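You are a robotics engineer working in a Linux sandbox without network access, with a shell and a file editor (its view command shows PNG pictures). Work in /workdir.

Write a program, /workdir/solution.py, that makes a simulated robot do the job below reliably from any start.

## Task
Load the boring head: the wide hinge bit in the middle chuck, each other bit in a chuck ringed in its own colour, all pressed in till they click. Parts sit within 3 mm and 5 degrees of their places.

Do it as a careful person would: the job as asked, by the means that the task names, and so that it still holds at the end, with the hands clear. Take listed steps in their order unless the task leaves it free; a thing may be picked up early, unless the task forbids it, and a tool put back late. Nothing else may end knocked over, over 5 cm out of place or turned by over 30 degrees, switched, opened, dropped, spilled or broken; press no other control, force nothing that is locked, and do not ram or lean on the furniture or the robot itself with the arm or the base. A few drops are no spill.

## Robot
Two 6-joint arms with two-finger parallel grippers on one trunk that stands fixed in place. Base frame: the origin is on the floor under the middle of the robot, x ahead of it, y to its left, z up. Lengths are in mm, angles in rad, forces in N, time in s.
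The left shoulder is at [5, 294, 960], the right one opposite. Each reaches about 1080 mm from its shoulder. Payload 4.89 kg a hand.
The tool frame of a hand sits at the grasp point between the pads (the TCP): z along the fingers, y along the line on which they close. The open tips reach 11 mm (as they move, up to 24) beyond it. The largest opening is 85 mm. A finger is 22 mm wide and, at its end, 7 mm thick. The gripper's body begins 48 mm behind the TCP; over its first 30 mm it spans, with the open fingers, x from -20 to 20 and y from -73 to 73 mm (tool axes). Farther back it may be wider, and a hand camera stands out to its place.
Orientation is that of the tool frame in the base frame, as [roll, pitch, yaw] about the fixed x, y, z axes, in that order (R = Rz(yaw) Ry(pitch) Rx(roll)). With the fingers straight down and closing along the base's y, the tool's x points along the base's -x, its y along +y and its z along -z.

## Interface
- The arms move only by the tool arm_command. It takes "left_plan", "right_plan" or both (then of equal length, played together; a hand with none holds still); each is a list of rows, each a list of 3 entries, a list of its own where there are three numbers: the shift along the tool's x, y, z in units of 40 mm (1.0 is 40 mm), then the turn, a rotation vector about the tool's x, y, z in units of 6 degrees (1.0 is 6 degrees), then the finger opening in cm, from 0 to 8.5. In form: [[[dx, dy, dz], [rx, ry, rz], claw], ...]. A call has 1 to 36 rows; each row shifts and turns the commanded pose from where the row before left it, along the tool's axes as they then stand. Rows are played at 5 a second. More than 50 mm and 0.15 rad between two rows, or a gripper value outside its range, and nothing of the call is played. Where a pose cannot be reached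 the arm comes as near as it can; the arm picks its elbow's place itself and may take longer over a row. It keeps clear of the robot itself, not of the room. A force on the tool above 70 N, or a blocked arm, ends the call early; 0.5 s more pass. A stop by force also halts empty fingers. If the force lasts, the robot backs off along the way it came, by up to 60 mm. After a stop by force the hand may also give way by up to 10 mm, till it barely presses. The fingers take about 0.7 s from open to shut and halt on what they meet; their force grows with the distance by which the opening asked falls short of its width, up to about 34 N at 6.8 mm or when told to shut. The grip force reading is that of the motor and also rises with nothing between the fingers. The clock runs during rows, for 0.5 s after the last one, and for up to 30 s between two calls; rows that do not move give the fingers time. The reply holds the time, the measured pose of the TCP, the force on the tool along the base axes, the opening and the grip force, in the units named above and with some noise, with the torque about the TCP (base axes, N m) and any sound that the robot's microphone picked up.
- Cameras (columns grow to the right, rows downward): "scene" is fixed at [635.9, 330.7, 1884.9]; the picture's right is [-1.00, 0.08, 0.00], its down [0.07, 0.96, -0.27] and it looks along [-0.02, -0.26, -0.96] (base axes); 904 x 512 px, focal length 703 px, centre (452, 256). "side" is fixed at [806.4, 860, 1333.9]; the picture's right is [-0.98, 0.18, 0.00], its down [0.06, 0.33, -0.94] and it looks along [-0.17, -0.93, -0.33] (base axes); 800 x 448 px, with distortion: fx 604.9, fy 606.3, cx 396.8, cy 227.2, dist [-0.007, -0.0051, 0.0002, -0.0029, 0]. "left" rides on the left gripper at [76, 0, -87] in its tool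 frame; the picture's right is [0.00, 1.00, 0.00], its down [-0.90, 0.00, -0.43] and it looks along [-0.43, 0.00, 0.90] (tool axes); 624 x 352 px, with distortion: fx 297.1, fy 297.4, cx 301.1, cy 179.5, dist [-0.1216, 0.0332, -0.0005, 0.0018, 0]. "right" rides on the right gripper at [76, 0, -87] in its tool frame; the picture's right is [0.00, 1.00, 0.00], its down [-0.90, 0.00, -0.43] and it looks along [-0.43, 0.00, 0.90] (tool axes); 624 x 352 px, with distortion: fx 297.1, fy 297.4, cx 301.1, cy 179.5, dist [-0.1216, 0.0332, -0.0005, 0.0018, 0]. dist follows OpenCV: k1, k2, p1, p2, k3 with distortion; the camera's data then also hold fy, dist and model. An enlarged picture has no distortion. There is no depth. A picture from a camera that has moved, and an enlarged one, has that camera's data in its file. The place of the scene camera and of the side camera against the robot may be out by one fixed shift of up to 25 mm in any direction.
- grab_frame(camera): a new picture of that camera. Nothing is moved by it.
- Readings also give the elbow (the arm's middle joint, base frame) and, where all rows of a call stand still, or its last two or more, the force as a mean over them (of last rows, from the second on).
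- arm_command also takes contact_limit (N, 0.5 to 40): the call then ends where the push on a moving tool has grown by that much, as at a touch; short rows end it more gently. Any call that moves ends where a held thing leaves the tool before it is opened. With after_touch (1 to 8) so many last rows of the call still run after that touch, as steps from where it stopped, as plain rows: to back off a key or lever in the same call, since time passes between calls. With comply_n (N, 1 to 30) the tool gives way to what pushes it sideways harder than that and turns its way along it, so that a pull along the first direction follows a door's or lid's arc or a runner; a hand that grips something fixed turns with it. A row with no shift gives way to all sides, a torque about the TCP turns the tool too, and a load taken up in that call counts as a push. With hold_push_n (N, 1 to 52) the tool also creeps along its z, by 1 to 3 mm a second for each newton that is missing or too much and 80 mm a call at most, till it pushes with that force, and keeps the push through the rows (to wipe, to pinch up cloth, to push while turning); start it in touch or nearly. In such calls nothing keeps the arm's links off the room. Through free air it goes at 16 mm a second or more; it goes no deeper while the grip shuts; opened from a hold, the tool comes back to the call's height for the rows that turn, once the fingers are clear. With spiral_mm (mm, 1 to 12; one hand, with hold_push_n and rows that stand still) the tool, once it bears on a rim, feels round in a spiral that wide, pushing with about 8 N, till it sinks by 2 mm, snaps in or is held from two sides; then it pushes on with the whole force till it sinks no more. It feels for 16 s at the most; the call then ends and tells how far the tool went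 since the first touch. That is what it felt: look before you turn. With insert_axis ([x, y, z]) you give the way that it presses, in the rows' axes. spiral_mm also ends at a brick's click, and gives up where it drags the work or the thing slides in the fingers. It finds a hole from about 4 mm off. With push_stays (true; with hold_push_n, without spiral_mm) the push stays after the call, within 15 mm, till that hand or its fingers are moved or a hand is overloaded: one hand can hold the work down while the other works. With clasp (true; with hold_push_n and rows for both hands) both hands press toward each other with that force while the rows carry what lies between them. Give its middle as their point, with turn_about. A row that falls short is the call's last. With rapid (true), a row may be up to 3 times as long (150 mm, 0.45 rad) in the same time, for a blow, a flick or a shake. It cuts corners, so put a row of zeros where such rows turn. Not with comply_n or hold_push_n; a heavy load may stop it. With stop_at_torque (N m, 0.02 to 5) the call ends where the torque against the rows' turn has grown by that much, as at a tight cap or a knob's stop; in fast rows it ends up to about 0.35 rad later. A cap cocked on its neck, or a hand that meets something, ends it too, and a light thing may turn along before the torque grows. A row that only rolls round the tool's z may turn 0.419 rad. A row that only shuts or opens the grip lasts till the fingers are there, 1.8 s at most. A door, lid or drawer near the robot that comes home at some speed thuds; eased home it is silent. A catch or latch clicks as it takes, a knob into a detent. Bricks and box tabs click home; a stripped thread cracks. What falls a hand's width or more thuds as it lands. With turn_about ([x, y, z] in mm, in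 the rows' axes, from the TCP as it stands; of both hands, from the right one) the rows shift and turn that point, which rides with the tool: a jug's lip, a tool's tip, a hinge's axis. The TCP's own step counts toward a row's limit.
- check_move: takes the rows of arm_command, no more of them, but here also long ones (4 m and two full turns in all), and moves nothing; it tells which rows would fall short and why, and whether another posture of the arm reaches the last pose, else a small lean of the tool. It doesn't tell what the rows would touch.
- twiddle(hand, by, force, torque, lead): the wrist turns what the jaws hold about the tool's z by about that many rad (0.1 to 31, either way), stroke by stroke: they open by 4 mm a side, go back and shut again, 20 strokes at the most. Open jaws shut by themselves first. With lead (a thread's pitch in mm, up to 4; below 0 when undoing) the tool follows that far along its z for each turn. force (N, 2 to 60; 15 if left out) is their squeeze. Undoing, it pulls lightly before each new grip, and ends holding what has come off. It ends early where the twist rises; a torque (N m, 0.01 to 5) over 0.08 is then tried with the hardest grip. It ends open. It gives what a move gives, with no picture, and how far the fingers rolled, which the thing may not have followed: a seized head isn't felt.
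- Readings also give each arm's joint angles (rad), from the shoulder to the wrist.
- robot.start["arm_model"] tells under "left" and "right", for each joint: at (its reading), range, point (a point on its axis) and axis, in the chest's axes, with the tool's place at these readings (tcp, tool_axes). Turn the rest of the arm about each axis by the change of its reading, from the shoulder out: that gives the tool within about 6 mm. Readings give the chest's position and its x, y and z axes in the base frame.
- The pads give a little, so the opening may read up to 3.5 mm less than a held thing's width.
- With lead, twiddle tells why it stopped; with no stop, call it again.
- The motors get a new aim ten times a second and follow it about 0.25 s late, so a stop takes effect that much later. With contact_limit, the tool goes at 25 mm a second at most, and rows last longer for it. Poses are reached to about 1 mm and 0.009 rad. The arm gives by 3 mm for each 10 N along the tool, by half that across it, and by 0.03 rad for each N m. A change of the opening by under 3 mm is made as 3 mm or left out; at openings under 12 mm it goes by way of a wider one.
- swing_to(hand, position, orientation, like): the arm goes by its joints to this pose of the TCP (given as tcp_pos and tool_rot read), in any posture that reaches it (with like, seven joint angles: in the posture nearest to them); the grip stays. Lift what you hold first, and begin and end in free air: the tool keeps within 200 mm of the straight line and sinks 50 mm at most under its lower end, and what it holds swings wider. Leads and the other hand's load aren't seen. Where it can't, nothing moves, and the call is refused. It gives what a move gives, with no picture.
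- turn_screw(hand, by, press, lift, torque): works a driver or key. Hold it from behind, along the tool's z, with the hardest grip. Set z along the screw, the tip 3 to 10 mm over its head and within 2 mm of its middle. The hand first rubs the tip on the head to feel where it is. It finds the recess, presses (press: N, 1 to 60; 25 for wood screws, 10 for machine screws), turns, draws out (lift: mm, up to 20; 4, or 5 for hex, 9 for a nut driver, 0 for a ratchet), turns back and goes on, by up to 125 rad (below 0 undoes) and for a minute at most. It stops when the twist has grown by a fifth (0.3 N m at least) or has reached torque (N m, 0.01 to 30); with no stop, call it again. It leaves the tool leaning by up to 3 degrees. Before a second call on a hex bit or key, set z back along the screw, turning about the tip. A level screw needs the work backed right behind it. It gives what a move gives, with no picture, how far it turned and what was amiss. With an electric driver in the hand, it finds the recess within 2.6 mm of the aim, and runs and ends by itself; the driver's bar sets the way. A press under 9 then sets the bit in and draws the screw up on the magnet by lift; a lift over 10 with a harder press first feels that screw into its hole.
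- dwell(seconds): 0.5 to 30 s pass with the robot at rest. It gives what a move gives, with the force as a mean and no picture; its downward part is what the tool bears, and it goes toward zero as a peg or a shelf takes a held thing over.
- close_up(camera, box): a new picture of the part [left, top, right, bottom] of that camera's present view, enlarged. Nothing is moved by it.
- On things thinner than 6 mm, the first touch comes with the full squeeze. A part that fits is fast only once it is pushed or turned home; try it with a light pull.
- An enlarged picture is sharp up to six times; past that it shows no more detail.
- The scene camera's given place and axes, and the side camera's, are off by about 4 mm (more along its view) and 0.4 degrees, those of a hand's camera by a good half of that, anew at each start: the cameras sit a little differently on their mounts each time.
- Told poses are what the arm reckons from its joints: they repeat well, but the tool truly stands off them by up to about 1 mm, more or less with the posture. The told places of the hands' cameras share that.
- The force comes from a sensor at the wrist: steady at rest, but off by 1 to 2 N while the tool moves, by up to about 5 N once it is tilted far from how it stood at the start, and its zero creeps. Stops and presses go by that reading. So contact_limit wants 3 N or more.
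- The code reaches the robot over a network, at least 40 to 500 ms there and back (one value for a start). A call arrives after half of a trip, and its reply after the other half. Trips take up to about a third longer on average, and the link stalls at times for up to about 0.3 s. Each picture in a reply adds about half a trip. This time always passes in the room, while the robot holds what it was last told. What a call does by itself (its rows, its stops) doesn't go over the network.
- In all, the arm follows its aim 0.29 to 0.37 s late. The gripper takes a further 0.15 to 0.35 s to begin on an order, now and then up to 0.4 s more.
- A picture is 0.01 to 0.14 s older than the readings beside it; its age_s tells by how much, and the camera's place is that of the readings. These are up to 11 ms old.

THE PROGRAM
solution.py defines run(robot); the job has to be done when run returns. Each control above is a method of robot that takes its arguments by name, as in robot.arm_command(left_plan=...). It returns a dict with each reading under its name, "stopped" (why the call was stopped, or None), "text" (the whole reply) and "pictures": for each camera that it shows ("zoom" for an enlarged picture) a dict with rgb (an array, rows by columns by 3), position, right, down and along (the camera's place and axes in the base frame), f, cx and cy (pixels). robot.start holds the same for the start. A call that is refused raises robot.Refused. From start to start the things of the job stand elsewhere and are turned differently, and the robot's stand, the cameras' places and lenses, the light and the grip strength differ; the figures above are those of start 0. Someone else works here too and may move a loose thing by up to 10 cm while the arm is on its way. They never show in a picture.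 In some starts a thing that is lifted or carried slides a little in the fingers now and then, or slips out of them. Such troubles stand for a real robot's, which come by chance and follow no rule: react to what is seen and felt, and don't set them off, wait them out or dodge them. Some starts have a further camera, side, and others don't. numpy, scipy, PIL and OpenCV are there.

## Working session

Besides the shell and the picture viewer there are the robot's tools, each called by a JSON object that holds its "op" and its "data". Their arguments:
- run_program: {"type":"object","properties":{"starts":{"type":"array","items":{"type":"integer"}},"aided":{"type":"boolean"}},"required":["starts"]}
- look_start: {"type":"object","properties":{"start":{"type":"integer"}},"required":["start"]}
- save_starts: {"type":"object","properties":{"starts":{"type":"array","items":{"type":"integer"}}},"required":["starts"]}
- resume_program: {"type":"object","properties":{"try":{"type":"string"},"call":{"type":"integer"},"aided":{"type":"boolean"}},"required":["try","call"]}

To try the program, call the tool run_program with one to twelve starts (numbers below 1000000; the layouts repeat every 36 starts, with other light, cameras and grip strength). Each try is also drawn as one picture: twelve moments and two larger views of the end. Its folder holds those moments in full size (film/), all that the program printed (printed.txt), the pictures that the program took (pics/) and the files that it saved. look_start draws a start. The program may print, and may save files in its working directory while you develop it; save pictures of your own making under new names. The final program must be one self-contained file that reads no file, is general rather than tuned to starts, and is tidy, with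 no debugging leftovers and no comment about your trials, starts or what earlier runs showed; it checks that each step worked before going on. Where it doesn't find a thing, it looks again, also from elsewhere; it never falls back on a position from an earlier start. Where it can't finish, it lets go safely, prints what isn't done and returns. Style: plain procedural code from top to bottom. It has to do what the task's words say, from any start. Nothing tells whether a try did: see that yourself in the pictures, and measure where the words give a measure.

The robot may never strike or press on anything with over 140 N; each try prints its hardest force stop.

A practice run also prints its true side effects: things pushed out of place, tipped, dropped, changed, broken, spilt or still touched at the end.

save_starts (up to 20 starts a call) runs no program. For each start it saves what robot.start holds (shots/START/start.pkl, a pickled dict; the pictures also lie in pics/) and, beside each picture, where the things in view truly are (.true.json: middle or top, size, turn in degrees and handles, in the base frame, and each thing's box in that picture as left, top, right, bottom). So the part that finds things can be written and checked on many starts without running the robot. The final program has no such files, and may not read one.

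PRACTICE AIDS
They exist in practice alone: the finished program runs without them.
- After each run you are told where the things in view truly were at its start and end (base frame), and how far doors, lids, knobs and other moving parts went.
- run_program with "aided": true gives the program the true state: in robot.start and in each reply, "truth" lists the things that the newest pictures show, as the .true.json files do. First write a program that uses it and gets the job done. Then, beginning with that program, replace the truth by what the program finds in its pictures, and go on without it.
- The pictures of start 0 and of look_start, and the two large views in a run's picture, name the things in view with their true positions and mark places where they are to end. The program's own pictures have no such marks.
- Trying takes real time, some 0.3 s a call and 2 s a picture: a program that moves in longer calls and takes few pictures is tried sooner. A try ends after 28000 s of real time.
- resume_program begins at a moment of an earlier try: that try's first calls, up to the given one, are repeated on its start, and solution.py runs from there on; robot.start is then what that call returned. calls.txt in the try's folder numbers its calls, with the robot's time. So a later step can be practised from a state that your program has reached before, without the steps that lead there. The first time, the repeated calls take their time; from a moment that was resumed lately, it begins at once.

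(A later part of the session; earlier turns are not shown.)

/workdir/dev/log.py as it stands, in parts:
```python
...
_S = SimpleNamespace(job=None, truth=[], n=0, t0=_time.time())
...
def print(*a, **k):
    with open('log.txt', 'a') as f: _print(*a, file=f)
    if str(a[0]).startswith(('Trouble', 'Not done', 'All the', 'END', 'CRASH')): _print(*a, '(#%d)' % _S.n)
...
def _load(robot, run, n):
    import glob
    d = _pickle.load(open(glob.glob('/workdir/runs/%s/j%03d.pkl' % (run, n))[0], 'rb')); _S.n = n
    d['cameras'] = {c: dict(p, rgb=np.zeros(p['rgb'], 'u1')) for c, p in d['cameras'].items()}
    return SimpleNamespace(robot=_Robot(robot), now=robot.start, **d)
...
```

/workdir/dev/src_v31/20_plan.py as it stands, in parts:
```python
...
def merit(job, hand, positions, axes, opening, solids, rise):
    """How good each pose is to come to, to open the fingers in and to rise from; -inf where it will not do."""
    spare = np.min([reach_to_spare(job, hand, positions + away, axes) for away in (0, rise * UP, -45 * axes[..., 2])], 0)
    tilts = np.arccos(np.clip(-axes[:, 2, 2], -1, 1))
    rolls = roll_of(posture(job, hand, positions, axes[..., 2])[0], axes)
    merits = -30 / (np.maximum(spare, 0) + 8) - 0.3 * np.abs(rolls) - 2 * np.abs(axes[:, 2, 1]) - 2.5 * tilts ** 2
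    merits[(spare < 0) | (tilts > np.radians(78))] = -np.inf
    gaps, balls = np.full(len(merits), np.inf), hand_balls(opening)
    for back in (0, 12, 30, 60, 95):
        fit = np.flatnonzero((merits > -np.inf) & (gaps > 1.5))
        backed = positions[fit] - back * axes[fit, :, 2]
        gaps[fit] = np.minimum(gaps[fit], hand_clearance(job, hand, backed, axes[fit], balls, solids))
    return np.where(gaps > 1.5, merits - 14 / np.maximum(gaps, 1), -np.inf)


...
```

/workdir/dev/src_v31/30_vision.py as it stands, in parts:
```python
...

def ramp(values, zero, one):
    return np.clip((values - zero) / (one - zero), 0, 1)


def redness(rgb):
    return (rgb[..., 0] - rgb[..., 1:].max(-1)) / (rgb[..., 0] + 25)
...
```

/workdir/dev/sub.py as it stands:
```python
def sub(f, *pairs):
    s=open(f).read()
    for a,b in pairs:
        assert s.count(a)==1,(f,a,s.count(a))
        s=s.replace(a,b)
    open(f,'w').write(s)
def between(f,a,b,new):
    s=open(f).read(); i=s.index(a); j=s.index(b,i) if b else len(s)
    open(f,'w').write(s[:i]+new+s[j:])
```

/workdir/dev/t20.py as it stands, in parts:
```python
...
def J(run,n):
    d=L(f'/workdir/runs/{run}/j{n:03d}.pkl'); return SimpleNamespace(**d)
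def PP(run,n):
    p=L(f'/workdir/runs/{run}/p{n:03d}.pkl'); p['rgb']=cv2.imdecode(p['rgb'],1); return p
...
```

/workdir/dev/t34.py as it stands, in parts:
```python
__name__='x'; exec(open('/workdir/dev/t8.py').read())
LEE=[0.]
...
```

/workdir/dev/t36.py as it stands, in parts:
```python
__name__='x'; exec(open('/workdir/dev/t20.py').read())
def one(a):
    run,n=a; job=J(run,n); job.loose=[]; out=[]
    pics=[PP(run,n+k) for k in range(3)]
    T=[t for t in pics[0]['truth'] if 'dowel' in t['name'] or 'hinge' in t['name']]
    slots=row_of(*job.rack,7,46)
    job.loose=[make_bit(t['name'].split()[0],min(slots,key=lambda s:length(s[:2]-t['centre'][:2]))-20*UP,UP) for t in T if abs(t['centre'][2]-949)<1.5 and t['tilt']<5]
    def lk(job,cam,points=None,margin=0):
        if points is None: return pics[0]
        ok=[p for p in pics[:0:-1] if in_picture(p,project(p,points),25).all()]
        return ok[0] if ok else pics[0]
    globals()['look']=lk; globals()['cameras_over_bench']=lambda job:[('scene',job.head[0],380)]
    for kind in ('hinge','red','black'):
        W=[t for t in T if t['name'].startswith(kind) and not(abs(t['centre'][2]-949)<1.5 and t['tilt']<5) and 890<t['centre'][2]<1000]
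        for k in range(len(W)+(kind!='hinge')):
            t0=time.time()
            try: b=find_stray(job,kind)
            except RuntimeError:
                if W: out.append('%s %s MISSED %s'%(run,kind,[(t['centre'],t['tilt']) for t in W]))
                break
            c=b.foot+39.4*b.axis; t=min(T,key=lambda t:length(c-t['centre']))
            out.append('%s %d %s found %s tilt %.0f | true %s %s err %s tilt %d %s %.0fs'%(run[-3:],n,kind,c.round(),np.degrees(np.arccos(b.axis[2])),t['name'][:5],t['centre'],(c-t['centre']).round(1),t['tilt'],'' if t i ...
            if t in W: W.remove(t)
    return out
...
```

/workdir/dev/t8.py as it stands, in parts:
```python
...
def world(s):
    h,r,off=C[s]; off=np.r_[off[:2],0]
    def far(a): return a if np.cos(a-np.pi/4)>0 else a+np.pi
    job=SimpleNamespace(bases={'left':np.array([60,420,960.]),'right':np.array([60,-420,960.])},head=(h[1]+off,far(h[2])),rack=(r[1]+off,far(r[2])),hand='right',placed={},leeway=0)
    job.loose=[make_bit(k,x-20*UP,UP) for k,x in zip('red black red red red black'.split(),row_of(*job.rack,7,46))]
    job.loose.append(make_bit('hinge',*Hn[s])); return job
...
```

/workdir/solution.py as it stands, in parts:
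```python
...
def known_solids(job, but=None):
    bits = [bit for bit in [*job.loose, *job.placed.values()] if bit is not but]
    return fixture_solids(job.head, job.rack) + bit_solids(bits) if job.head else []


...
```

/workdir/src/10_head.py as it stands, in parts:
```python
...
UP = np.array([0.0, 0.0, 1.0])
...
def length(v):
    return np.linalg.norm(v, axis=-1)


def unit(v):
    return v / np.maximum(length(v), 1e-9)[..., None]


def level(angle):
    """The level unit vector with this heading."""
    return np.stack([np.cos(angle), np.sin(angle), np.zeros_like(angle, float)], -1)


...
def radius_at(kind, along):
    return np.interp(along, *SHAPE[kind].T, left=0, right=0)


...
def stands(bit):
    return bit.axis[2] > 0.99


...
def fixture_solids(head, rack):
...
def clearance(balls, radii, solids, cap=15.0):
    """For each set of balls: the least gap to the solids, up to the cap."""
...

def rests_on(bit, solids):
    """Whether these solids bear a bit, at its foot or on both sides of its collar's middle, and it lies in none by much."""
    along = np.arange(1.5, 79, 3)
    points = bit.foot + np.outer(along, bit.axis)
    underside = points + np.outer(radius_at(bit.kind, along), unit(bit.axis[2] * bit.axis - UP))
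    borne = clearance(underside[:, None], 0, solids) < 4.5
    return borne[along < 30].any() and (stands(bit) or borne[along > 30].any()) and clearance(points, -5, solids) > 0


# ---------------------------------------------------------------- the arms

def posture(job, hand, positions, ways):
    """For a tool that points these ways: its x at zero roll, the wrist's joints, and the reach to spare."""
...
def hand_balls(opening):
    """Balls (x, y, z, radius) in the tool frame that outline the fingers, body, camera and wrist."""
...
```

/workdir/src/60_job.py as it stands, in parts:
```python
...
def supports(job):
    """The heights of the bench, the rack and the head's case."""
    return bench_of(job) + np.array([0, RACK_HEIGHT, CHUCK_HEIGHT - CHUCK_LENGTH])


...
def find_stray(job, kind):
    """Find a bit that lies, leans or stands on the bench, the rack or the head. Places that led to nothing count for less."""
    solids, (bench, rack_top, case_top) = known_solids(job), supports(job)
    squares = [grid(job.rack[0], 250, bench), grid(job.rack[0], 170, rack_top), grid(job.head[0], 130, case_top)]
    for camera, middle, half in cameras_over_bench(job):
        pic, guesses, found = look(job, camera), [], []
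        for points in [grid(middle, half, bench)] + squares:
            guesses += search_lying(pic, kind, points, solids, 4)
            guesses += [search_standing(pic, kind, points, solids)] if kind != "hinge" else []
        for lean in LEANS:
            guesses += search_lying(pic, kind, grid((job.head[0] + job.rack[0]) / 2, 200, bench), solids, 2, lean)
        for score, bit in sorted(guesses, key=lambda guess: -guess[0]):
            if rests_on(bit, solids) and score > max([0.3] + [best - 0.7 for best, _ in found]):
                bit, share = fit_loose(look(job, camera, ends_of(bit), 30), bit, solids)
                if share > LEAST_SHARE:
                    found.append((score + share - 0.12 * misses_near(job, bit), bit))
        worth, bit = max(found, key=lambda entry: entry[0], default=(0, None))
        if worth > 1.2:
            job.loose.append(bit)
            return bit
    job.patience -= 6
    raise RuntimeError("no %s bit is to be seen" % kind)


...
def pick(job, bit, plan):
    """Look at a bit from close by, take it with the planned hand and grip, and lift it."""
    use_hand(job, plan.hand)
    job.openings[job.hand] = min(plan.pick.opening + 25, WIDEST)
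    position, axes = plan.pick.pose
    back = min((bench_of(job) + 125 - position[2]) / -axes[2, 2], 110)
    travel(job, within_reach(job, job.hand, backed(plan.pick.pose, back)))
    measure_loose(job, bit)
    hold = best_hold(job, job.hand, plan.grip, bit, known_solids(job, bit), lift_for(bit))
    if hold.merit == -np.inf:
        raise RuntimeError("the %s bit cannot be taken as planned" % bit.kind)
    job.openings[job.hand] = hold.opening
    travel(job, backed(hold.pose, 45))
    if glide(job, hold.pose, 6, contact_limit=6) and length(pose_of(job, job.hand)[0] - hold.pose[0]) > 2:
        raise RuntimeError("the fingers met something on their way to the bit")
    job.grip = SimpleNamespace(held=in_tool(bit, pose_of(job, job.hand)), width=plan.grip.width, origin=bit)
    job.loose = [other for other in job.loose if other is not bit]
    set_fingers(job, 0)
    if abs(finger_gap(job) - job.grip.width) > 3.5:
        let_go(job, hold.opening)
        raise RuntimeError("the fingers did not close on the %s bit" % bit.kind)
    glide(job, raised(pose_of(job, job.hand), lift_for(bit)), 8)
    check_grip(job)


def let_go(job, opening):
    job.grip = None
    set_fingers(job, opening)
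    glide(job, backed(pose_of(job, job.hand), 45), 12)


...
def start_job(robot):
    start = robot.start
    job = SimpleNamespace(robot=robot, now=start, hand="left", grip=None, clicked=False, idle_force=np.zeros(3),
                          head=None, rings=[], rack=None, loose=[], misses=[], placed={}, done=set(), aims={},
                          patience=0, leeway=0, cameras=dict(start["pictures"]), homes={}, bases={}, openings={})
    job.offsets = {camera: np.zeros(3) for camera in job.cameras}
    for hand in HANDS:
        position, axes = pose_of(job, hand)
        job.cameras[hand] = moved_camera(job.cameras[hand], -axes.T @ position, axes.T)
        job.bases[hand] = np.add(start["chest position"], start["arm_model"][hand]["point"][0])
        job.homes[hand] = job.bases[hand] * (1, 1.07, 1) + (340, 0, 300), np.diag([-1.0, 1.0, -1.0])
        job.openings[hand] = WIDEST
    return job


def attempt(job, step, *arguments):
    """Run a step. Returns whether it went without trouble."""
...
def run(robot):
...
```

```bash
cd /workdir && python3 - <<'EOF'
import sys; sys.path.insert(0,'dev')
from sub import *
sub('dev/t36.py',("    for kind in ('hinge','red','black'):\n","""    B=list(job.loose); globals()['rests_on']=lambda b,s: _ro(b,s) and not(stands(b) and any(o.kind==b.kind and length((o.foot-b.foot)[:2])<24 for o in B))
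    for kind in ('hinge','red','black'):
"""),("def one(a):","_ro=rests_on\ndef one(a):"),("range(len(W)+(kind!='hinge'))","range(len(W))"))
EOF
timeout 570 python3 dev/t36.py 403 404 405 406 407 401 402 408 409 410 411 | grep -v "hinge found.*true hinge"
```

```text
403 74 red found [808. 148. 910.] tilt 92 | true red d [808.0, 147.0, 909.0] err [-0.2  0.6  1. ] tilt 90  14s
403 74 black found [697. 176. 921.] tilt 115 | true black [697.0, 176.0, 921.0] err [ 0.1 -0.4  0.3] tilt 116  16s
404 74 red found [704.  52. 909.] tilt 90 | true red d [703.0, 52.0, 909.0] err [ 1.   0.3 -0. ] tilt 90  13s
404 74 red found [705.  50. 919.] tilt 115 | true red d [703.0, 52.0, 909.0] err [ 2.2 -1.7 10.3] tilt 90 FALSE 14s
404 74 red found [708.  47. 939.] tilt 88 | true red d [703.0, 52.0, 909.0] err [ 4.6 -5.5 29.7] tilt 90 FALSE 17s
404 74 black found [653.  35. 923.] tilt 60 | true black [652.0, 35.0, 924.0] err [ 0.7  0.2 -0.7] tilt 60  18s
405 74 red found [691. -25. 934.] tilt 36 | true red d [691.0, -26.0, 936.0] err [ 0.4  0.9 -2.4] tilt 31  15s
405 74 black found [834. 126. 909.] tilt 89 | true black [833.0, 126.0, 909.0] err [ 0.9  0.4 -0.3] tilt 90  15s
406 74 red found [624.  55. 939.] tilt 90 | true red d [623.0, 56.0, 939.0] err [ 0.6 -1.   0.2] tilt 90  15s
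406 74 red found [645.  88. 939.] tilt 88 | true red d [645.0, 89.0, 939.0] err [ 0.4 -1.2  0.1] tilt 90  13s
406 74 red found [642.  -2. 910.] tilt 88 | true red d [642.0, -1.0, 909.0] err [ 0.4 -0.9  0.6] tilt 90  11s
406 74 black found [693.  81. 924.] tilt 60 | true black [692.0, 82.0, 927.0] err [ 0.7 -1.2 -3.3] tilt 54  13s
407 74 red found [610.   1. 909.] tilt 90 | true red d [610.0, 0.0, 909.0] err [-0.1  0.7 -0.2] tilt 90  12s
407 74 red found [614.  -1. 927.] tilt 52 | true red d [610.0, 0.0, 909.0] err [ 3.7 -1.3 17.9] tilt 90 FALSE 12s
407 74 black found [609. -58. 909.] tilt 89 | true black [610.0, -58.0, 909.0] err [-0.8  0.2 -0.1] tilt 90  12s
401 74 red found [736.  67. 909.] tilt 90 | true red d [736.0, 66.0, 909.0] err [-0.1  0.9  0.2] tilt 90  12s
401 74 black found [803. 130. 909.] tilt 87 | true black [802.0, 129.0, 909.0] err [0.7 1.2 0.3] tilt 90  12s
401 74 black found [803. 131. 918.] tilt 112 | true black [802.0, 129.0, 909.0] err [0.9 1.8 9.2] tilt 90 FALSE 15s
402 74 red found [687.  -9. 909.] tilt 90 | true red d [688.0, -9.0, 909.0] err [-0.6 -0.4  0. ] tilt 90  11s
402 74 red found [689.  -7. 919.] tilt 113 | true red d [688.0, -9.0, 909.0] err [0.6 2.  9.5] tilt 90 FALSE 12s
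408 74 black found [680.  -1. 940.] tilt 0 | true black [681.0, -6.0, 994.0] err [ -0.8   4.7 -54.3] tilt 0  10s
408 74 black found [681.  -5. 995.] tilt 0 | true black [681.0, -6.0, 994.0] err [-0.1  0.8  0.7] tilt 0 FALSE 10s
409 74 red found [849. -23. 909.] tilt 91 | true red d [849.0, -23.0, 909.0] err [-0.   0.1 -0.2] tilt 90  11s
409 74 black found [768. -46. 909.] tilt 89 | true black [767.0, -47.0, 909.0] err [ 0.7  0.7 -0.1] tilt 90  15s
410 74 red found [702. -18. 909.] tilt 91 | true red d [702.0, -18.0, 909.0] err [ 0.1 -0.4 -0.3] tilt 90  16s
410 74 red found [783.  83. 909.] tilt 87 | true red d [783.0, 82.0, 909.0] err [-0.2  0.6 -0.4] tilt 90  18s
410 74 black found [ 726. -157.  909.] tilt 89 | true black [725.0, -157.0, 909.0] err [ 1.3 -0.  -0.5] tilt 90  15s
411 74 red found [679.  12. 909.] tilt 91 | true red d [678.0, 12.0, 909.0] err [ 0.7  0.1 -0.2] tilt 90  17s
411 74 black found [695.  55. 908.] tilt 88 | true black [694.0, 55.0, 909.0] err [ 0.6  0.1 -0.6] tilt 90  15s
```

```bash
cd /workdir && python3 - <<'EOF'
import sys; sys.path.insert(0,'dev')
from sub import *
between('src/10_head.py','def rests_on','# ---------------------------------------------------------------- the arms','''def rests_on(bit, bearers, solids):
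    """Whether the bearers hold a bit up, at its foot or on both sides of its collar's middle, and it lies deep in no solid."""
    along = np.arange(1.5, 79, 3)
    points = bit.foot + np.outer(along, bit.axis)
    underside = points + np.outer(radius_at(bit.kind, along), unit(bit.axis[2] * bit.axis - UP))
    borne = clearance(underside[:, None], 0, bearers) < 4.5
    return borne[along < 30].any() and (stands(bit) or borne[along > 30].any()) and clearance(points, -5, solids) > 0


''')
sub('src/60_job.py',
("    solids, (bench, rack_top, case_top) = known_solids(job), supports(job)\n","    fixtures, solids, (bench, rack_top, case_top) = fixture_solids(job.head, job.rack), known_solids(job), supports(job)\n"),
("rests_on(bit, solids)","rests_on(bit, fixtures, solids)"))
sub('dev/t36.py',("lambda b,s: _ro(b,s)","lambda b,f,s: _ro(b,f,s)"))
EOF
cat > dev/resume.py <<'EOF'

# ---- resume with the state of an earlier run
def _resume(robot, name, n, chucks):
    job = _load(robot, name, n); job.__dict__.setdefault('leeway', 0); job.rack, job.loose = None, []
    try:
        for chuck in chucks:
            job.patience, job.leeway = 14, 0
            while job.patience > 0 and not job.grip and not attempt(job, load, chuck):
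                attempt(job, free_hand)
                job.patience, job.leeway = job.patience - 1, min(job.leeway + 1.5, 3)
        attempt(job, park)
    except Exception: print('CRASH', _tb.format_exc())
    print('END done', job.done, 'real %.0f' % (_time.time() - _S.t0))
EOF
cat > dev/res.sh <<'EOF'
#!/bin/bash
cd /workdir; cat src/*.py dev/log.py dev/resume.py > solution.py; echo "def run(robot): _resume(robot, '$1', $2, $3)" >> solution.py; python3 -m py_compile solution.py
EOF
chmod +x dev/res.sh; dev/res.sh 031_start124 139 "(1,)"; ls runs/031_start124/j139.pkl; sed -n 138,142p runs/031_start124/calls.txt | cut -c1-120; timeout 500 python3 dev/t36.py 404 407 401 402 | grep -v "hinge found.*true hinge"
```

```text
runs/031_start124/j139.pkl
138 305.5 s arm_command
139 305.7 s close_up
140 311.6 s arm_command
141 311.8 s grab_frame
142 318.5 s close_up
404 74 red found [704.  52. 909.] tilt 90 | true red d [703.0, 52.0, 909.0] err [ 1.   0.3 -0. ] tilt 90  14s
404 74 red found [681.  42. 909.] tilt 90 | true red d [681.0, 41.0, 913.0] err [ 0.1  1.  -4.2] tilt 78  13s
404 74 red found [713.  61. 931.] tilt 136 | true red d [703.0, 52.0, 909.0] err [10.3  8.6 21.5] tilt 90 FALSE 14s
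404 74 black found [653.  35. 923.] tilt 60 | true black [652.0, 35.0, 924.0] err [ 0.7  0.2 -0.7] tilt 60  15s
407 74 red found [610.   1. 909.] tilt 90 | true red d [610.0, 0.0, 909.0] err [-0.1  0.7 -0.2] tilt 90  14s
032_start407 red MISSED [([636.0, 19.0, 921.0], 65)]
407 74 black found [609. -58. 909.] tilt 89 | true black [610.0, -58.0, 909.0] err [-0.8  0.2 -0.1] tilt 90  15s
401 74 red found [736.  67. 909.] tilt 90 | true red d [736.0, 66.0, 909.0] err [-0.1  0.9  0.2] tilt 90  16s
401 74 black found [803. 130. 909.] tilt 87 | true black [802.0, 129.0, 909.0] err [0.7 1.2 0.3] tilt 90  16s
401 74 black found [766.  73. 909.] tilt 89 | true black [766.0, 72.0, 909.0] err [0.5 0.6 0.1] tilt 90  11s
402 74 red found [687.  -9. 909.] tilt 90 | true red d [688.0, -9.0, 909.0] err [-0.6 -0.4  0. ] tilt 90  15s
402 74 red found [739.   9. 909.] tilt 90 | true red d [740.0, 10.0, 909.0] err [-0.7 -0.5 -0.2] tilt 90  14s
```

{"op": "resume_program", "data": {"try": "031_start124", "call": 139}}

```text
start 124: the program ran to its end; ended at 1037 s after 200 calls; force stops 0; side effects: none; picture: runs/033_start124/film.png
truly, at the start (base frame, mm): red dowel bit middle [726.0, 109.0, 949.0], turned -48.0 degrees; black dowel bit middle [624.0, 16.0, 949.0], turned -48.0 degrees; red dowel bit middle [692.0, 78.0, 949.0], turned -48.0 degrees; hinge bit middle [821.0, 99.0, 912.0], turned 61.0 degrees; red dowel bit middle [590.0, -15.0, 949.0], turned -48.0 degrees; black dowel bit middle [760.0, 139.0, 949.0], turned -48.0 degrees; red dowel bit middle [658.0, 47.0, 949.0], turned -48.0 degrees; bit block middle [692.0, 78.0, 915.0], turned -138.0 degrees
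truly, at the end (base frame, mm): red dowel bit middle [726.0, 109.0, 949.0], turned -48.0 degrees; black dowel bit middle [740.0, 66.0, 924.0], turned -82.0 degrees; red dowel bit middle [762.0, -29.0, 1007.0], turned -48.0 degrees; hinge bit middle [821.0, 99.0, 912.0], turned 61.0 degrees; red dowel bit middle [852.0, 61.0, 1007.0], turned -59.0 degrees; black dowel bit middle [830.0, 38.0, 1007.0], turned -37.0 degrees; red dowel bit middle [807.0, 15.0, 1007.0], turned -42.0 degrees
Trouble: the fingers met something on their way to the bit (#152)
Trouble: the fingers met something on their way to the bit (#167)
Trouble: the fingers met something on their way to the bit (#181)
Trouble: the fingers met something on their way to the bit (#196)
Trouble: the fingers met something on their way to the bit (#210)
Trouble: the fingers met something on their way to the bit (#224)
Trouble: the fingers met something on their way to the bit (#238)
Trouble: the fingers met something on their way to the bit (#252)
Trouble: the fingers met something on their way to the bit (#266)
Trouble: the fingers met something on their way to the bit (#281)
Trouble: the fingers met something on their way to the bit (#295)
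Trouble: the fingers met something on their way to the bit (#309)
Trouble: the fingers met something on their way to the bit (#323)
Trouble: the fingers met something on their way to the bit (#337)
END done {4, 5, 6} real 1582 (#339)
```

```bash
cd /workdir && grep -v "lying" runs/033_start124/log.txt | sed -n 1,45p | cut -c1-230; python3 - <<'EOF'
import cv2,glob,numpy as np
F=sorted(glob.glob('/workdir/runs/033_start124/f1*.jpg'))[:8]; print(F)
ims=[cv2.resize(cv2.imread(f),(624,352)) for f in F[:6]]
cv2.imwrite('/workdir/dev/m.jpg',np.vstack([np.hstack(ims[i:i+2]) for i in (0,2,4)]))
EOF
```

```text
LOAD 1 call 139 real 346
   #140 t312 r rows 24 at [ 401.1 -449.6 1260. ] az164/t0 err [ 0.9 -0.1  0.2] F [-0.4  0.1 -0.1] w 22.3/0  
   rack #142 [691.1  76.5 928.6] 42.73 share 0.50 ooooxoo []
RACK (array([691.1,  76.5, 928.6]), np.float64(0.7456928396143022)) [('red', array([724.8, 107.7, 908.6]))]
   fit #145 hinge share 0.71 foot [849.8 122.6 904.8] moved [-1.7 -2.4  1.3] turned 4.1 head -142 slope 9.2 
   fit #145 hinge share 0.71 foot [849.9 122.6 904.7] moved [-6.9 -7.1  1.1] turned 4.3 head -142 slope 8.9 
   fit #145 hinge share 0.71 foot [849.7 122.6 904.4] moved [3.4 2.3 0.8] turned 4.0 head -142 slope 9.5 
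   fit #147 black share 0.67 foot [767.9  47.  902.6] moved [-5.2  1.2  0. ] turned 4.9 head 147 slope 31.3 
   fit #147 black share 0.33 foot [774.9  42.4 902.8] moved [-4.2  0.1  0.1] turned 3.9 head 147 slope 24.2 
   fit #147 black share 0.66 foot [767.9  47.  902.5] moved [ 0.9 -2.3 -0.1] turned 5.0 head 147 slope 31.4 
PLAN right w18 axis [ 0.9  0.  -0.3] pick az84/t22 -4.3 total -25.9 to [ 812.6 -149.5  907.6] h-120
   #149 t355 r rows 26 at [ 743.4   17.7 1023.9] az83/t22 err [ 1.8 -1.4  0.3] F [-1.3  1.1  0.7] w 57.4/0  
   fit #150 black share 0.70 foot [767.3  48.2 902.7] moved [-0.6  1.2  0.1] turned 0.4 head 147 slope 31.0 
   fit #150 black share 0.30 foot [772.5  43.  902.7] moved [-1.3 -0.1  0.1] turned 0.5 head 147 slope 30.9 
   fit #150 black share 0.70 foot [767.2  48.1 903. ] moved [ 5.2 -2.6  0.3] turned 0.3 head 147 slope 31.2 
   fit #150 black share 0.40 foot [770.1  43.1 907. ] moved [-1.5  0.9 -0.6] turned 3.4 head 135 slope 1.0 
   fit #150 black share 0.37 foot [771.9  41.1 907.1] moved [-4.9  3.5 -0.5] turned 3.8 head 134 slope 0.8 
   fit #150 black share 0.39 foot [769.5  44.1 906.9] moved [ 3.1 -2.8 -0.8] turned 3.0 head 135 slope 1.2 
   #151 t359 r rows 7 at [743.9  38.2 982.4] az83/t21 err [ 0.7 -0.7  4. ] F [-0.2 -1.4  8.4] w 32.5/0  
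   #152 t360 r rows 9 at [743.9  38.5 982.3] az83/t21 err [ -1.1 -16.7  45.8] F [-0.9  0.8  2.3] w 32.5/0 contact_limit stopped in row 3 (right hand): the force on the tool changed by as much as was asked
Trouble: the fingers met something on their way to the bit
   #153 t362 r rows 4 at [ 741.5   21.6 1023.6] az84/t22 err [-0.4 -1.2 -0.8] F [-0.9  1.3 -0.4] w 32.5/0  
   #154 t368 r rows 26 at [ 401.6 -449.2 1262.1] az-138/t0 err [1.4 0.3 2.3] F [ 0.   0.4 -0.1] w 32.5/0  
LOAD 1 call 154 real 453
   rack #156 [691.   76.5 928.6] 42.71 share 0.50 ooooxoo []
RACK (array([691. ,  76.5, 928.6]), np.float64(0.7454659572279977)) [('red', array([724.8, 107.7, 908.6]))]
   fit #159 hinge share 0.72 foot [849.5 122.7 903.5] moved [-2.  -2.3 -0.1] turned 3.6 head -142 slope 11.2 
   fit #159 hinge share 0.73 foot [849.6 122.6 903. ] moved [-7.2 -7.1 -0.6] turned 3.7 head -142 slope 11.2 
   fit #159 hinge share 0.72 foot [849.7 122.6 904.8] moved [3.4 2.3 1.2] turned 4.0 head -142 slope 9.2 
   fit #161 black share 0.66 foot [767.9  47.  903. ] moved [-5.1  1.3  0.4] turned 4.9 head 147 slope 31.4 
   fit #161 black share 0.34 foot [775.   42.4 902.9] moved [-4.1  0.1  0.3] turned 4.3 head 147 slope 23.6 
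   fit #161 black share 0.67 foot [767.7  47.1 902.3] moved [ 0.7 -2.1 -0.3] turned 5.7 head 147 slope 32.2 
PLAN right w18 axis [ 0.9  0.  -0.3] pick az88/t21 -4.0 total -21.9 to [ 812.5 -149.4  907.6] h-120
   #163 t410 r rows 26 at [ 746.    20.6 1024.1] az88/t21 err [ 0.7 -0.2  0.5] F [-1.   1.4  0.2] w 57.4/0  
   fit #164 black share 0.68 foot [767.5  48.  902.7] moved [-0.2  0.9  0.4] turned 1.2 head 147 slope 31.1 
   fit #164 black share 0.33 foot [772.   43.8 902.1] moved [-1.6  0.5 -0.2] turned 0.3 head 147 slope 32.1 
   fit #164 black share 0.69 foot [767.4  48.1 902.6] moved [ 5.6 -2.8  0.3] turned 0.8 head 147 slope 31.5 
   fit #164 black share 0.40 foot [772.2  41.5 906.8] moved [ 1.5 -0.6 -0.9] turned 2.5 head 136 slope 1.2 
   fit #164 black share 0.41 foot [772.2  41.5 906.9] moved [-3.7  4.  -0.7] turned 2.3 head 136 slope 1.1 
   fit #164 black share 0.40 foot [769.7  44.  907.6] moved [ 4.3 -2.9 -0.1] turned 1.8 head 136 slope -0.0 
   #165 t414 r rows 7 at [744.3  36.6 983. ] az83/t22 err [ 1.2 -1.4  5.1] F [ 1.2 -2.3  9.4] w 32.5/0  
   #166 t416 r rows 6 at [743.9  36.6 982.3] az82/t22 err [ 0.8 -1.4  4.4] F [ 3.3 -4.7 16.4] w 32.5/0  
   #167 t417 r rows 9 at [743.7  36.5 983. ] az82/t22 err [ -1.4 -18.3  46.8] F [-0.2  0.9  3.4] w 32.5/0 contact_limit stopped in row 3 (right hand): the force on the tool changed by as much as was asked
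Trouble: the fingers met something on their way to the bit
   #168 t419 r rows 4 at [ 740.3   18.7 1022.4] az84/t23 err [-1.2 -1.4 -2.4] F [-0.9  1.8 -0.5] w 32.5/0  
['/workdir/runs/033_start124/f142.jpg', '/workdir/runs/033_start124/f145.jpg', '/workdir/runs/033_start124/f147.jpg', '/workdir/runs/033_start124/f150.jpg', '/workdir/runs/033_start124/f156.jpg', '/workdir/runs/033_start124/f159.jpg', '/workdir/runs/033_start124/f161.jpg', '/workdir/runs/033_start124/f164.jpg']
```

View /workdir/dev/m.jpg

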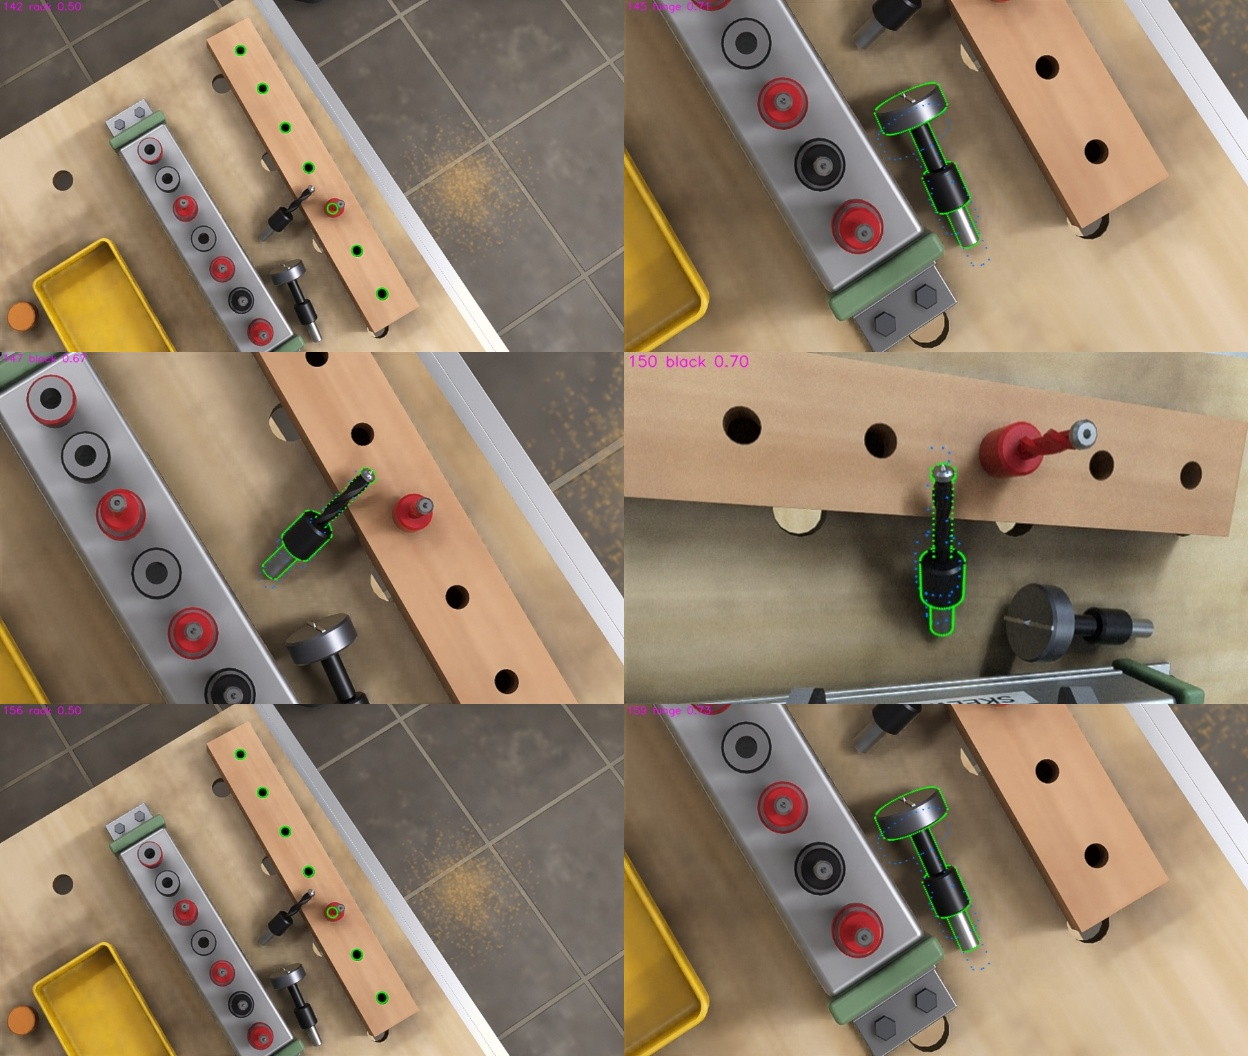

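```bash
cd /workdir && cat > dev/t37.py <<'EOF'
__name__='x'; exec(open('/workdir/dev/t20.py').read())
run,n=sys.argv[1],int(sys.argv[2]); job=J(run,n); p=PP(run,int(sys.argv[3])); 
pos=np.array(eval(sys.argv[4])); axes=p['pose'][1]; print(axes.round(2), p['pose'][0])
B=hand_balls(float(sys.argv[5])); S=known_solids(job)
P_=pos+B[:,:3]@axes.T
res=[(clearance(P_[i][None],B[i,3],[s],60.),i,k) for i in range(len(B)) for k,s in enumerate(S)]
seen=set()
for g,i,k in sorted(res):
    if k not in seen and g<30: seen.add(k); print('%.1f'%g,B[i],'solid',k,S[k][0],S[k][2],'in tool',axes.T@(S[k][0]+S[k][2][2]*S[k][1][:,2]-pos))
print(posture(job,job.hand,pos[None],axes[None,:,2])[1])
EOF
python3 dev/t37.py 033_start124 151 150 "[743.9,38.2,982.4]" 32.5; ls runs/033_start124/film; grep -n "" runs/033_start124/calls.txt | sed -n 10,14p
```

```text
[[-0.75  0.66  0.05]
 [ 0.63  0.69  0.37]
 [ 0.21  0.3  -0.93]] [ 743.4   17.7 1023.9]
24.2 [  0.  38. -68.  22.] solid 31 [ 807.83   15.46 1025.14] [ 4.   4.  19.5] in tool [-49.23  45.48 -63.13]
26.9 [-18.   -26.25 -16.62   2.  ] solid 7 [762.85 -30.07 955.64] [11.5 11.5 30. ] in tool [-56.41 -33.41 -27.04]
27.8 [-11.   -29.25  10.38   0.  ] solid 2 [785.34  -7.3  908.64] [120.  26.  45.] in tool [-65.64 -12.63  12.09]
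[[[ 682.26 -208.7  1190.09]
  [ 639.14  -81.83 1190.09]]]
00_0s.png
01_191s.png
02_438s.png
03_578s.png
04_675s.png
05_734s.png
06_795s.png
07_875s.png
08_926s.png
09_947s.png
10_982s.png
11_1037s.png
10:10 28.8 s grab_frame
11:11 29.2 s close_up
12:12 35.4 s arm_command
13:13 35.5 s grab_frame
14:14 38.6 s close_up
```

```bash
cd /workdir && python3 - <<'EOF'
import sys; sys.path.insert(0,'dev')
from sub import *
sub('src/20_plan.py',
("""    merits[(spare < 0) |""","""    for position, frame in job.blocked:
        merits -= 10 * (length(positions - position) < 25) * ramp(length(axes[..., 2] - frame[:, 2]), 0.6, 0.1)
    merits[(spare < 0) |"""))
sub('src/60_job.py',
("""        raise RuntimeError("the fingers met something""","""        job.blocked.append(hold.pose)
        raise RuntimeError("the fingers met something"""),
("""        let_go(job, hold.opening)
        raise RuntimeError("the fingers did not close""","""        job.blocked.append(hold.pose)
        let_go(job, hold.opening)
        raise RuntimeError("the fingers did not close"""),
("misses=[], placed={}, done=set(), aims={},\n                          patience=0","misses=[], blocked=[], placed={}, done=set(),\n                          aims={}, patience=0"))
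sub('src/30_vision.py',("""def ramp(values, zero, one):
    return np.clip((values - zero) / (one - zero), 0, 1)


""",""))
sub('src/10_head.py',("""def level(angle):""","""def ramp(values, zero, one):
    return np.clip((values - zero) / (one - zero), 0, 1)


def level(angle):"""))
sub('dev/t8.py',("leeway=0)","leeway=0,blocked=[])"))
sub('dev/resume.py',("job.rack, job.loose = None, []","job.rack, job.loose, job.blocked = None, [], []"))
EOF
dev/res.sh 031_start124 140 "(1,)"
```

```text
(no output)
```

{"op": "resume_program", "data": {"try": "031_start124", "call": 140}}

```text
start 124: the program ran to its end; ended at 452 s after 45 calls; force stops 0; side effects: none; picture: runs/034_start124/film.png
truly, at the start (base frame, mm): red dowel bit middle [726.0, 109.0, 949.0], turned -48.0 degrees; black dowel bit middle [624.0, 16.0, 949.0], turned -48.0 degrees; red dowel bit middle [692.0, 78.0, 949.0], turned -48.0 degrees; hinge bit middle [821.0, 99.0, 912.0], turned 61.0 degrees; red dowel bit middle [590.0, -15.0, 949.0], turned -48.0 degrees; black dowel bit middle [760.0, 139.0, 949.0], turned -48.0 degrees; red dowel bit middle [658.0, 47.0, 949.0], turned -48.0 degrees; bit block middle [692.0, 78.0, 915.0], turned -138.0 degrees
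truly, at the end (base frame, mm): red dowel bit middle [726.0, 109.0, 949.0], turned -48.0 degrees; black dowel bit middle [740.0, -52.0, 1007.0], turned -179.0 degrees; red dowel bit middle [762.0, -30.0, 1007.0], turned -46.0 degrees; hinge bit middle [821.0, 99.0, 912.0], turned 61.0 degrees; red dowel bit middle [852.0, 61.0, 1007.0], turned -59.0 degrees; black dowel bit middle [830.0, 38.0, 1007.0], turned -37.0 degrees; red dowel bit middle [807.0, 15.0, 1007.0], turned -42.0 degrees
END done {1, 2, 4, 5, 6} real 195 (#185)
```

```bash
cd /workdir && grep -v "lying" runs/034_start124/log.txt | grep -v "fit #" | cut -c1-170 | sed -n 1,24p; cat src/*.py dev/log.py dev/resume.py > solution.py; cat >> solution.py <<'EOF'
import os as _os
def run(robot):
    no = int(_os.getcwd().split('start')[-1])
    _resume(robot, '032_start%d' % no, 76, {403: (5, 1), 404: (5, 1), 405: (6, 4, 2, 0), 406: (5, 1, 6, 4, 2, 0), 407: (6, 4, 2, 0)}[no])
EOF
```

```text
LOAD 1 call 140 real 6
   rack #142 [691.1  76.5 928.6] 42.73 share 0.50 ooooxoo []
RACK (array([691.1,  76.5, 928.6]), np.float64(0.7457150115336674)) [('red', array([724.9, 107.7, 908.6]))]
PLAN right w18 axis [ 0.8  0.  -0.6] pick az36/t13 -3.6 total -30.2 to [ 793.7 -127.8  907.6] h-80
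   #149 t348 r rows 27 at [ 728.3   45.8 1022.6] az35/t13 err [ 1.3 -0.7 -1. ] F [-0.8 -0.1  0.3] w 57.4/0  
   #151 t352 r rows 7 at [733.8  51.8 981.3] az39/t15 err [-0.2  0.2  0.5] F [-0.9 -0.1  0.6] w 32.5/0  
   #152 t355 r rows 8 at [743.2  58.4 937.2] az39/t15 err [ 0.4 -0.2  0. ] F [-0.4  0.1  0.8] w 32.5/0 contact_limit 
   #153 t357 r rows 0 at [743.3  58.4 937.3] az39/t14 err  F [-1.   0.2  0.8] w 17.7/40  
   #154 t359 r rows 4 at [743.1  58.3 962.3] az39/t14 err [-0.2 -0.1  0. ] F [-0.7  0.3 -1. ] w 17.7/40  
   #156 t370 r rows 38 at [ 800.5 -167.4  949.4] az99/t35 err [0.  0.5 0.7] F [-1.3  1.9  0. ] w 17.7/41  
   #157 t374 r rows 17 at [ 800.8 -168.   926.3] az100/t35 err [ 0.3 -0.1 10.6] F [-1.7  2.2  1.3] w 17.7/41 contact_limit stopped in row 14 (right hand): the force on th
   #158 t376 r rows 0 at [ 800.8 -168.   926.3] az100/t35 err  F [-1.4  2.   0.8] w 32.5/0  
   #159 t378 r rows 4 at [ 804.8 -193.9  963.6] az100/t35 err [-0.5 -0.5  0.4] F [-1.3  2.7  0.3] w 32.5/0  
PLAN right w8 axis [-1.   0.  -0.3] pick az108/t15 -7.5 total -13.9 
   #160 t384 r rows 25 at [ 399.6 -450.2 1257.7] az66/t0 err [-0.6 -0.7 -2.1] F [-0.1  0.2 -0.2] w 32.5/0  
PLAN right w18 axis [-1.   0.  -0.1] pick az89/t5 -4.7 total -21.8 to [ 715.5 -202.5  907.6] h0
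   #162 t400 r rows 23 at [ 813.1 -215.  1022.2] az109/t15 err [-0.2 -1.3 -1.4] F [-0.6  0.7  0.2] w 47.1/0  
   #164 t404 r rows 7 at [ 803.6 -196.5  970.7] az96/t13 err [0.5 0.4 0.4] F [-0.5  1.2  0.2] w 22.3/0  
   #165 t407 r rows 8 at [ 801.4 -187.   926.4] az96/t13 err [-0.5 -0.4 -0.1] F [-0.3  1.1  0.4] w 22.3/0 contact_limit 
   #166 t409 r rows 0 at [ 801.3 -186.9  926.6] az96/t13 err  F [-0.4  0.7  0.7] w 7.8/41  
   #167 t411 r rows 4 at [ 801.7 -187.   951.4] az96/t13 err [ 0.4 -0.1 -0.2] F [-0.6  1.2 -1.2] w 7.8/41  
   #168 t419 r rows 31 at [ 722.5  -60.  1080.9] az20/t75 err [-0.6 -0.3  0. ] F [-3.9 -1.3 -1.1] w 7.8/41  
   #170 t422 r rows 8 at [ 723.5  -59.  1049.2] az20/t75 err [ 0.7 -0.   0.1] F [-4.1 -0.8 -0.5] w 7.8/40 contact_limit 
   #171 t424 r rows 0 at [ 723.5  -59.  1049.1] az20/t75 err  F [-3.8 -0.8 -0.5] w 7.8/40  
```

{"op": "resume_program", "data": {"try": "032_start403", "call": 76}}

```text
start 403: the program ran to its end; ended at 306 s after 61 calls; force stops 0; side effects: head bit was dropped, not set down; head bit was dropped, not set down; picture: runs/035_start403/film.png
truly, at the start (base frame, mm): red dowel bit middle [813.0, 218.0, 949.0], turned -43.0 degrees; black dowel bit middle [718.0, 118.0, 949.0], turned -43.0 degrees; red dowel bit middle [781.0, 185.0, 949.0], turned -43.0 degrees; hinge bit middle [862.0, 366.0, 912.0], turned 143.0 degrees; red dowel bit middle [686.0, 85.0, 949.0], turned -43.0 degrees; black dowel bit middle [844.0, 252.0, 949.0], turned -43.0 degrees; red dowel bit middle [749.0, 151.0, 949.0], turned -43.0 degrees
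truly, at the end (base frame, mm): red dowel bit middle [814.0, 218.0, 949.0], turned -55.0 degrees; black dowel bit middle [830.0, 109.0, 1007.0], turned -34.0 degrees; red dowel bit middle [761.0, 39.0, 1021.0], turned -35.0 degrees; hinge bit middle [862.0, 366.0, 912.0], turned 143.0 degrees; red dowel bit middle [808.0, 147.0, 909.0], turned -38.0 degrees; black dowel bit middle [739.0, 19.0, 1007.0], turned -130.0 degrees; red dowel bit middle [751.0, 152.0, 949.0], turned -31.0 degrees
END done {1, 5} real 402 (#137)
```

{"op": "resume_program", "data": {"try": "032_start405", "call": 76}}

```text
start 405: the program ran to its end; ended at 684 s after 214 calls; force stops 0; side effects: none; picture: runs/036_start405/film.png
truly, at the start (base frame, mm): red dowel bit middle [771.0, 114.0, 949.0], turned -41.0 degrees; black dowel bit middle [681.0, 10.0, 949.0], turned -41.0 degrees; red dowel bit middle [741.0, 80.0, 949.0], turned -41.0 degrees; hinge bit middle [863.0, 208.0, 912.0], turned 147.0 degrees; red dowel bit middle [651.0, -25.0, 949.0], turned -41.0 degrees; black dowel bit middle [801.0, 149.0, 949.0], turned -41.0 degrees; red dowel bit middle [711.0, 45.0, 949.0], turned -41.0 degrees; bit block middle [741.0, 80.0, 915.0], turned -131.0 degrees
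truly, at the end (base frame, mm): red dowel bit middle [682.0, -110.0, 1007.0], turned -51.0 degrees; black dowel bit middle [833.0, 126.0, 909.0], turned 143.0 degrees; red dowel bit middle [728.0, -65.0, 1007.0], turned -77.0 degrees; hinge bit middle [867.0, 210.0, 912.0], turned 64.0 degrees; red dowel bit middle [818.0, 25.0, 1007.0], turned -55.0 degrees; black dowel bit middle [797.0, 155.0, 949.0], turned -31.0 degrees; red dowel bit middle [772.0, -20.0, 1006.0], turned -53.0 degrees
Trouble: there is no way to take the red bit (#159)
Trouble: the bit did not go into its chuck (#223)
Trouble: the fingers met something on their way to the bit (#244)
END done {0, 2, 4, 6} real 1043 (#290)
```

{"op": "resume_program", "data": {"try": "032_start406", "call": 76}}

```text
start 406: the program ran to its end; ended at 2958 s after 1242 calls; force stops 0; side effects: none; picture: runs/037_start406/film.png
truly, at the start (base frame, mm): red dowel bit middle [667.0, 104.0, 949.0], turned -44.0 degrees; black dowel bit middle [572.0, 5.0, 949.0], turned -44.0 degrees; red dowel bit middle [635.0, 71.0, 949.0], turned -44.0 degrees; hinge bit middle [787.0, 219.0, 912.0], turned -165.0 degrees; red dowel bit middle [540.0, -28.0, 949.0], turned -44.0 degrees; black dowel bit middle [699.0, 137.0, 949.0], turned -44.0 degrees; red dowel bit middle [603.0, 38.0, 949.0], turned -44.0 degrees; bit block middle [635.0, 71.0, 915.0], turned -134.0 degrees
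truly, at the end (base frame, mm): red dowel bit middle [782.0, 61.0, 1007.0], turned -66.0 degrees; black dowel bit middle [759.0, 38.0, 1007.0], turned -15.0 degrees; red dowel bit middle [736.0, 15.0, 1007.0], turned -27.0 degrees; hinge bit middle [795.0, 290.0, 912.0], turned -15.0 degrees; red dowel bit middle [646.0, -75.0, 1007.0], turned 84.0 degrees; black dowel bit middle [757.0, -317.0, 909.0], turned -80.0 degrees; red dowel bit middle [642.0, -1.0, 909.0], turned 98.0 degrees
Trouble: the black bit cannot be taken as planned (#116)
Trouble: the black bit cannot be taken as planned (#135)
Trouble: no hinge bit is to be seen (#317)
Trouble: the fingers met something on their way to the bit (#327)
Trouble: the red bit cannot be taken as planned (#375)
Trouble: the chuck cannot be reached with the bit as it is held (#408)
Trouble: the bit did not go into its chuck (#481)
Trouble: the bit did not go into its chuck (#552)
Trouble: the bit did not go into its chuck (#625)
Trouble: the bit did not go into its chuck (#698)
Trouble: the bit did not go into its chuck (#770)
Trouble: the bit did not go into its chuck (#843)
Trouble: the bit did not go into its chuck (#914)
Trouble: the bit did not go into its chuck (#988)
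Trouble: the bit did not go into its chuck (#1062)
Trouble: the bit did not go into its chuck (#1134)
Trouble: the bit did not go into its chuck (#1206)
Trouble: the bit did not go into its chuck (#1279)
END done {0, 1, 4, 5, 6} real 4843 (#1318)
```

{"op": "resume_program", "data": {"try": "032_start407", "call": 76}}

```text
start 407: the program ran to its end; ended at 718 s after 239 calls; force stops 0; side effects: head bit was dropped, not set down; head bit was dropped, not set down; picture: runs/038_start407/film.png
truly, at the start (base frame, mm): red dowel bit middle [652.0, 109.0, 949.0], turned -46.0 degrees; black dowel bit middle [552.0, 14.0, 949.0], turned -46.0 degrees; red dowel bit middle [619.0, 77.0, 949.0], turned -46.0 degrees; hinge bit middle [719.0, 223.0, 912.0], turned 135.0 degrees; red dowel bit middle [519.0, -18.0, 949.0], turned -46.0 degrees; black dowel bit middle [685.0, 141.0, 949.0], turned -46.0 degrees; red dowel bit middle [585.0, 46.0, 949.0], turned -46.0 degrees; bit block middle [619.0, 77.0, 915.0], turned -136.0 degrees
truly, at the end (base frame, mm): red dowel bit middle [611.0, -110.0, 1007.0], turned 82.0 degrees; black dowel bit middle [552.0, 14.0, 949.0], turned -8.0 degrees; red dowel bit middle [701.0, -19.0, 1007.0], turned -15.0 degrees; hinge bit middle [719.0, 223.0, 912.0], turned 135.0 degrees; red dowel bit middle [747.0, 26.0, 1007.0], turned -9.0 degrees; black dowel bit middle [610.0, -58.0, 909.0], turned -45.0 degrees; red dowel bit middle [657.0, -65.0, 1007.0], turned -167.0 degrees
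Trouble: there is no way to take the red bit (#136)
Trouble: there is no way to take the red bit (#250)
Trouble: the red bit cannot be taken as planned (#272)
END done {0, 2, 4, 6} real 1201 (#315)
```

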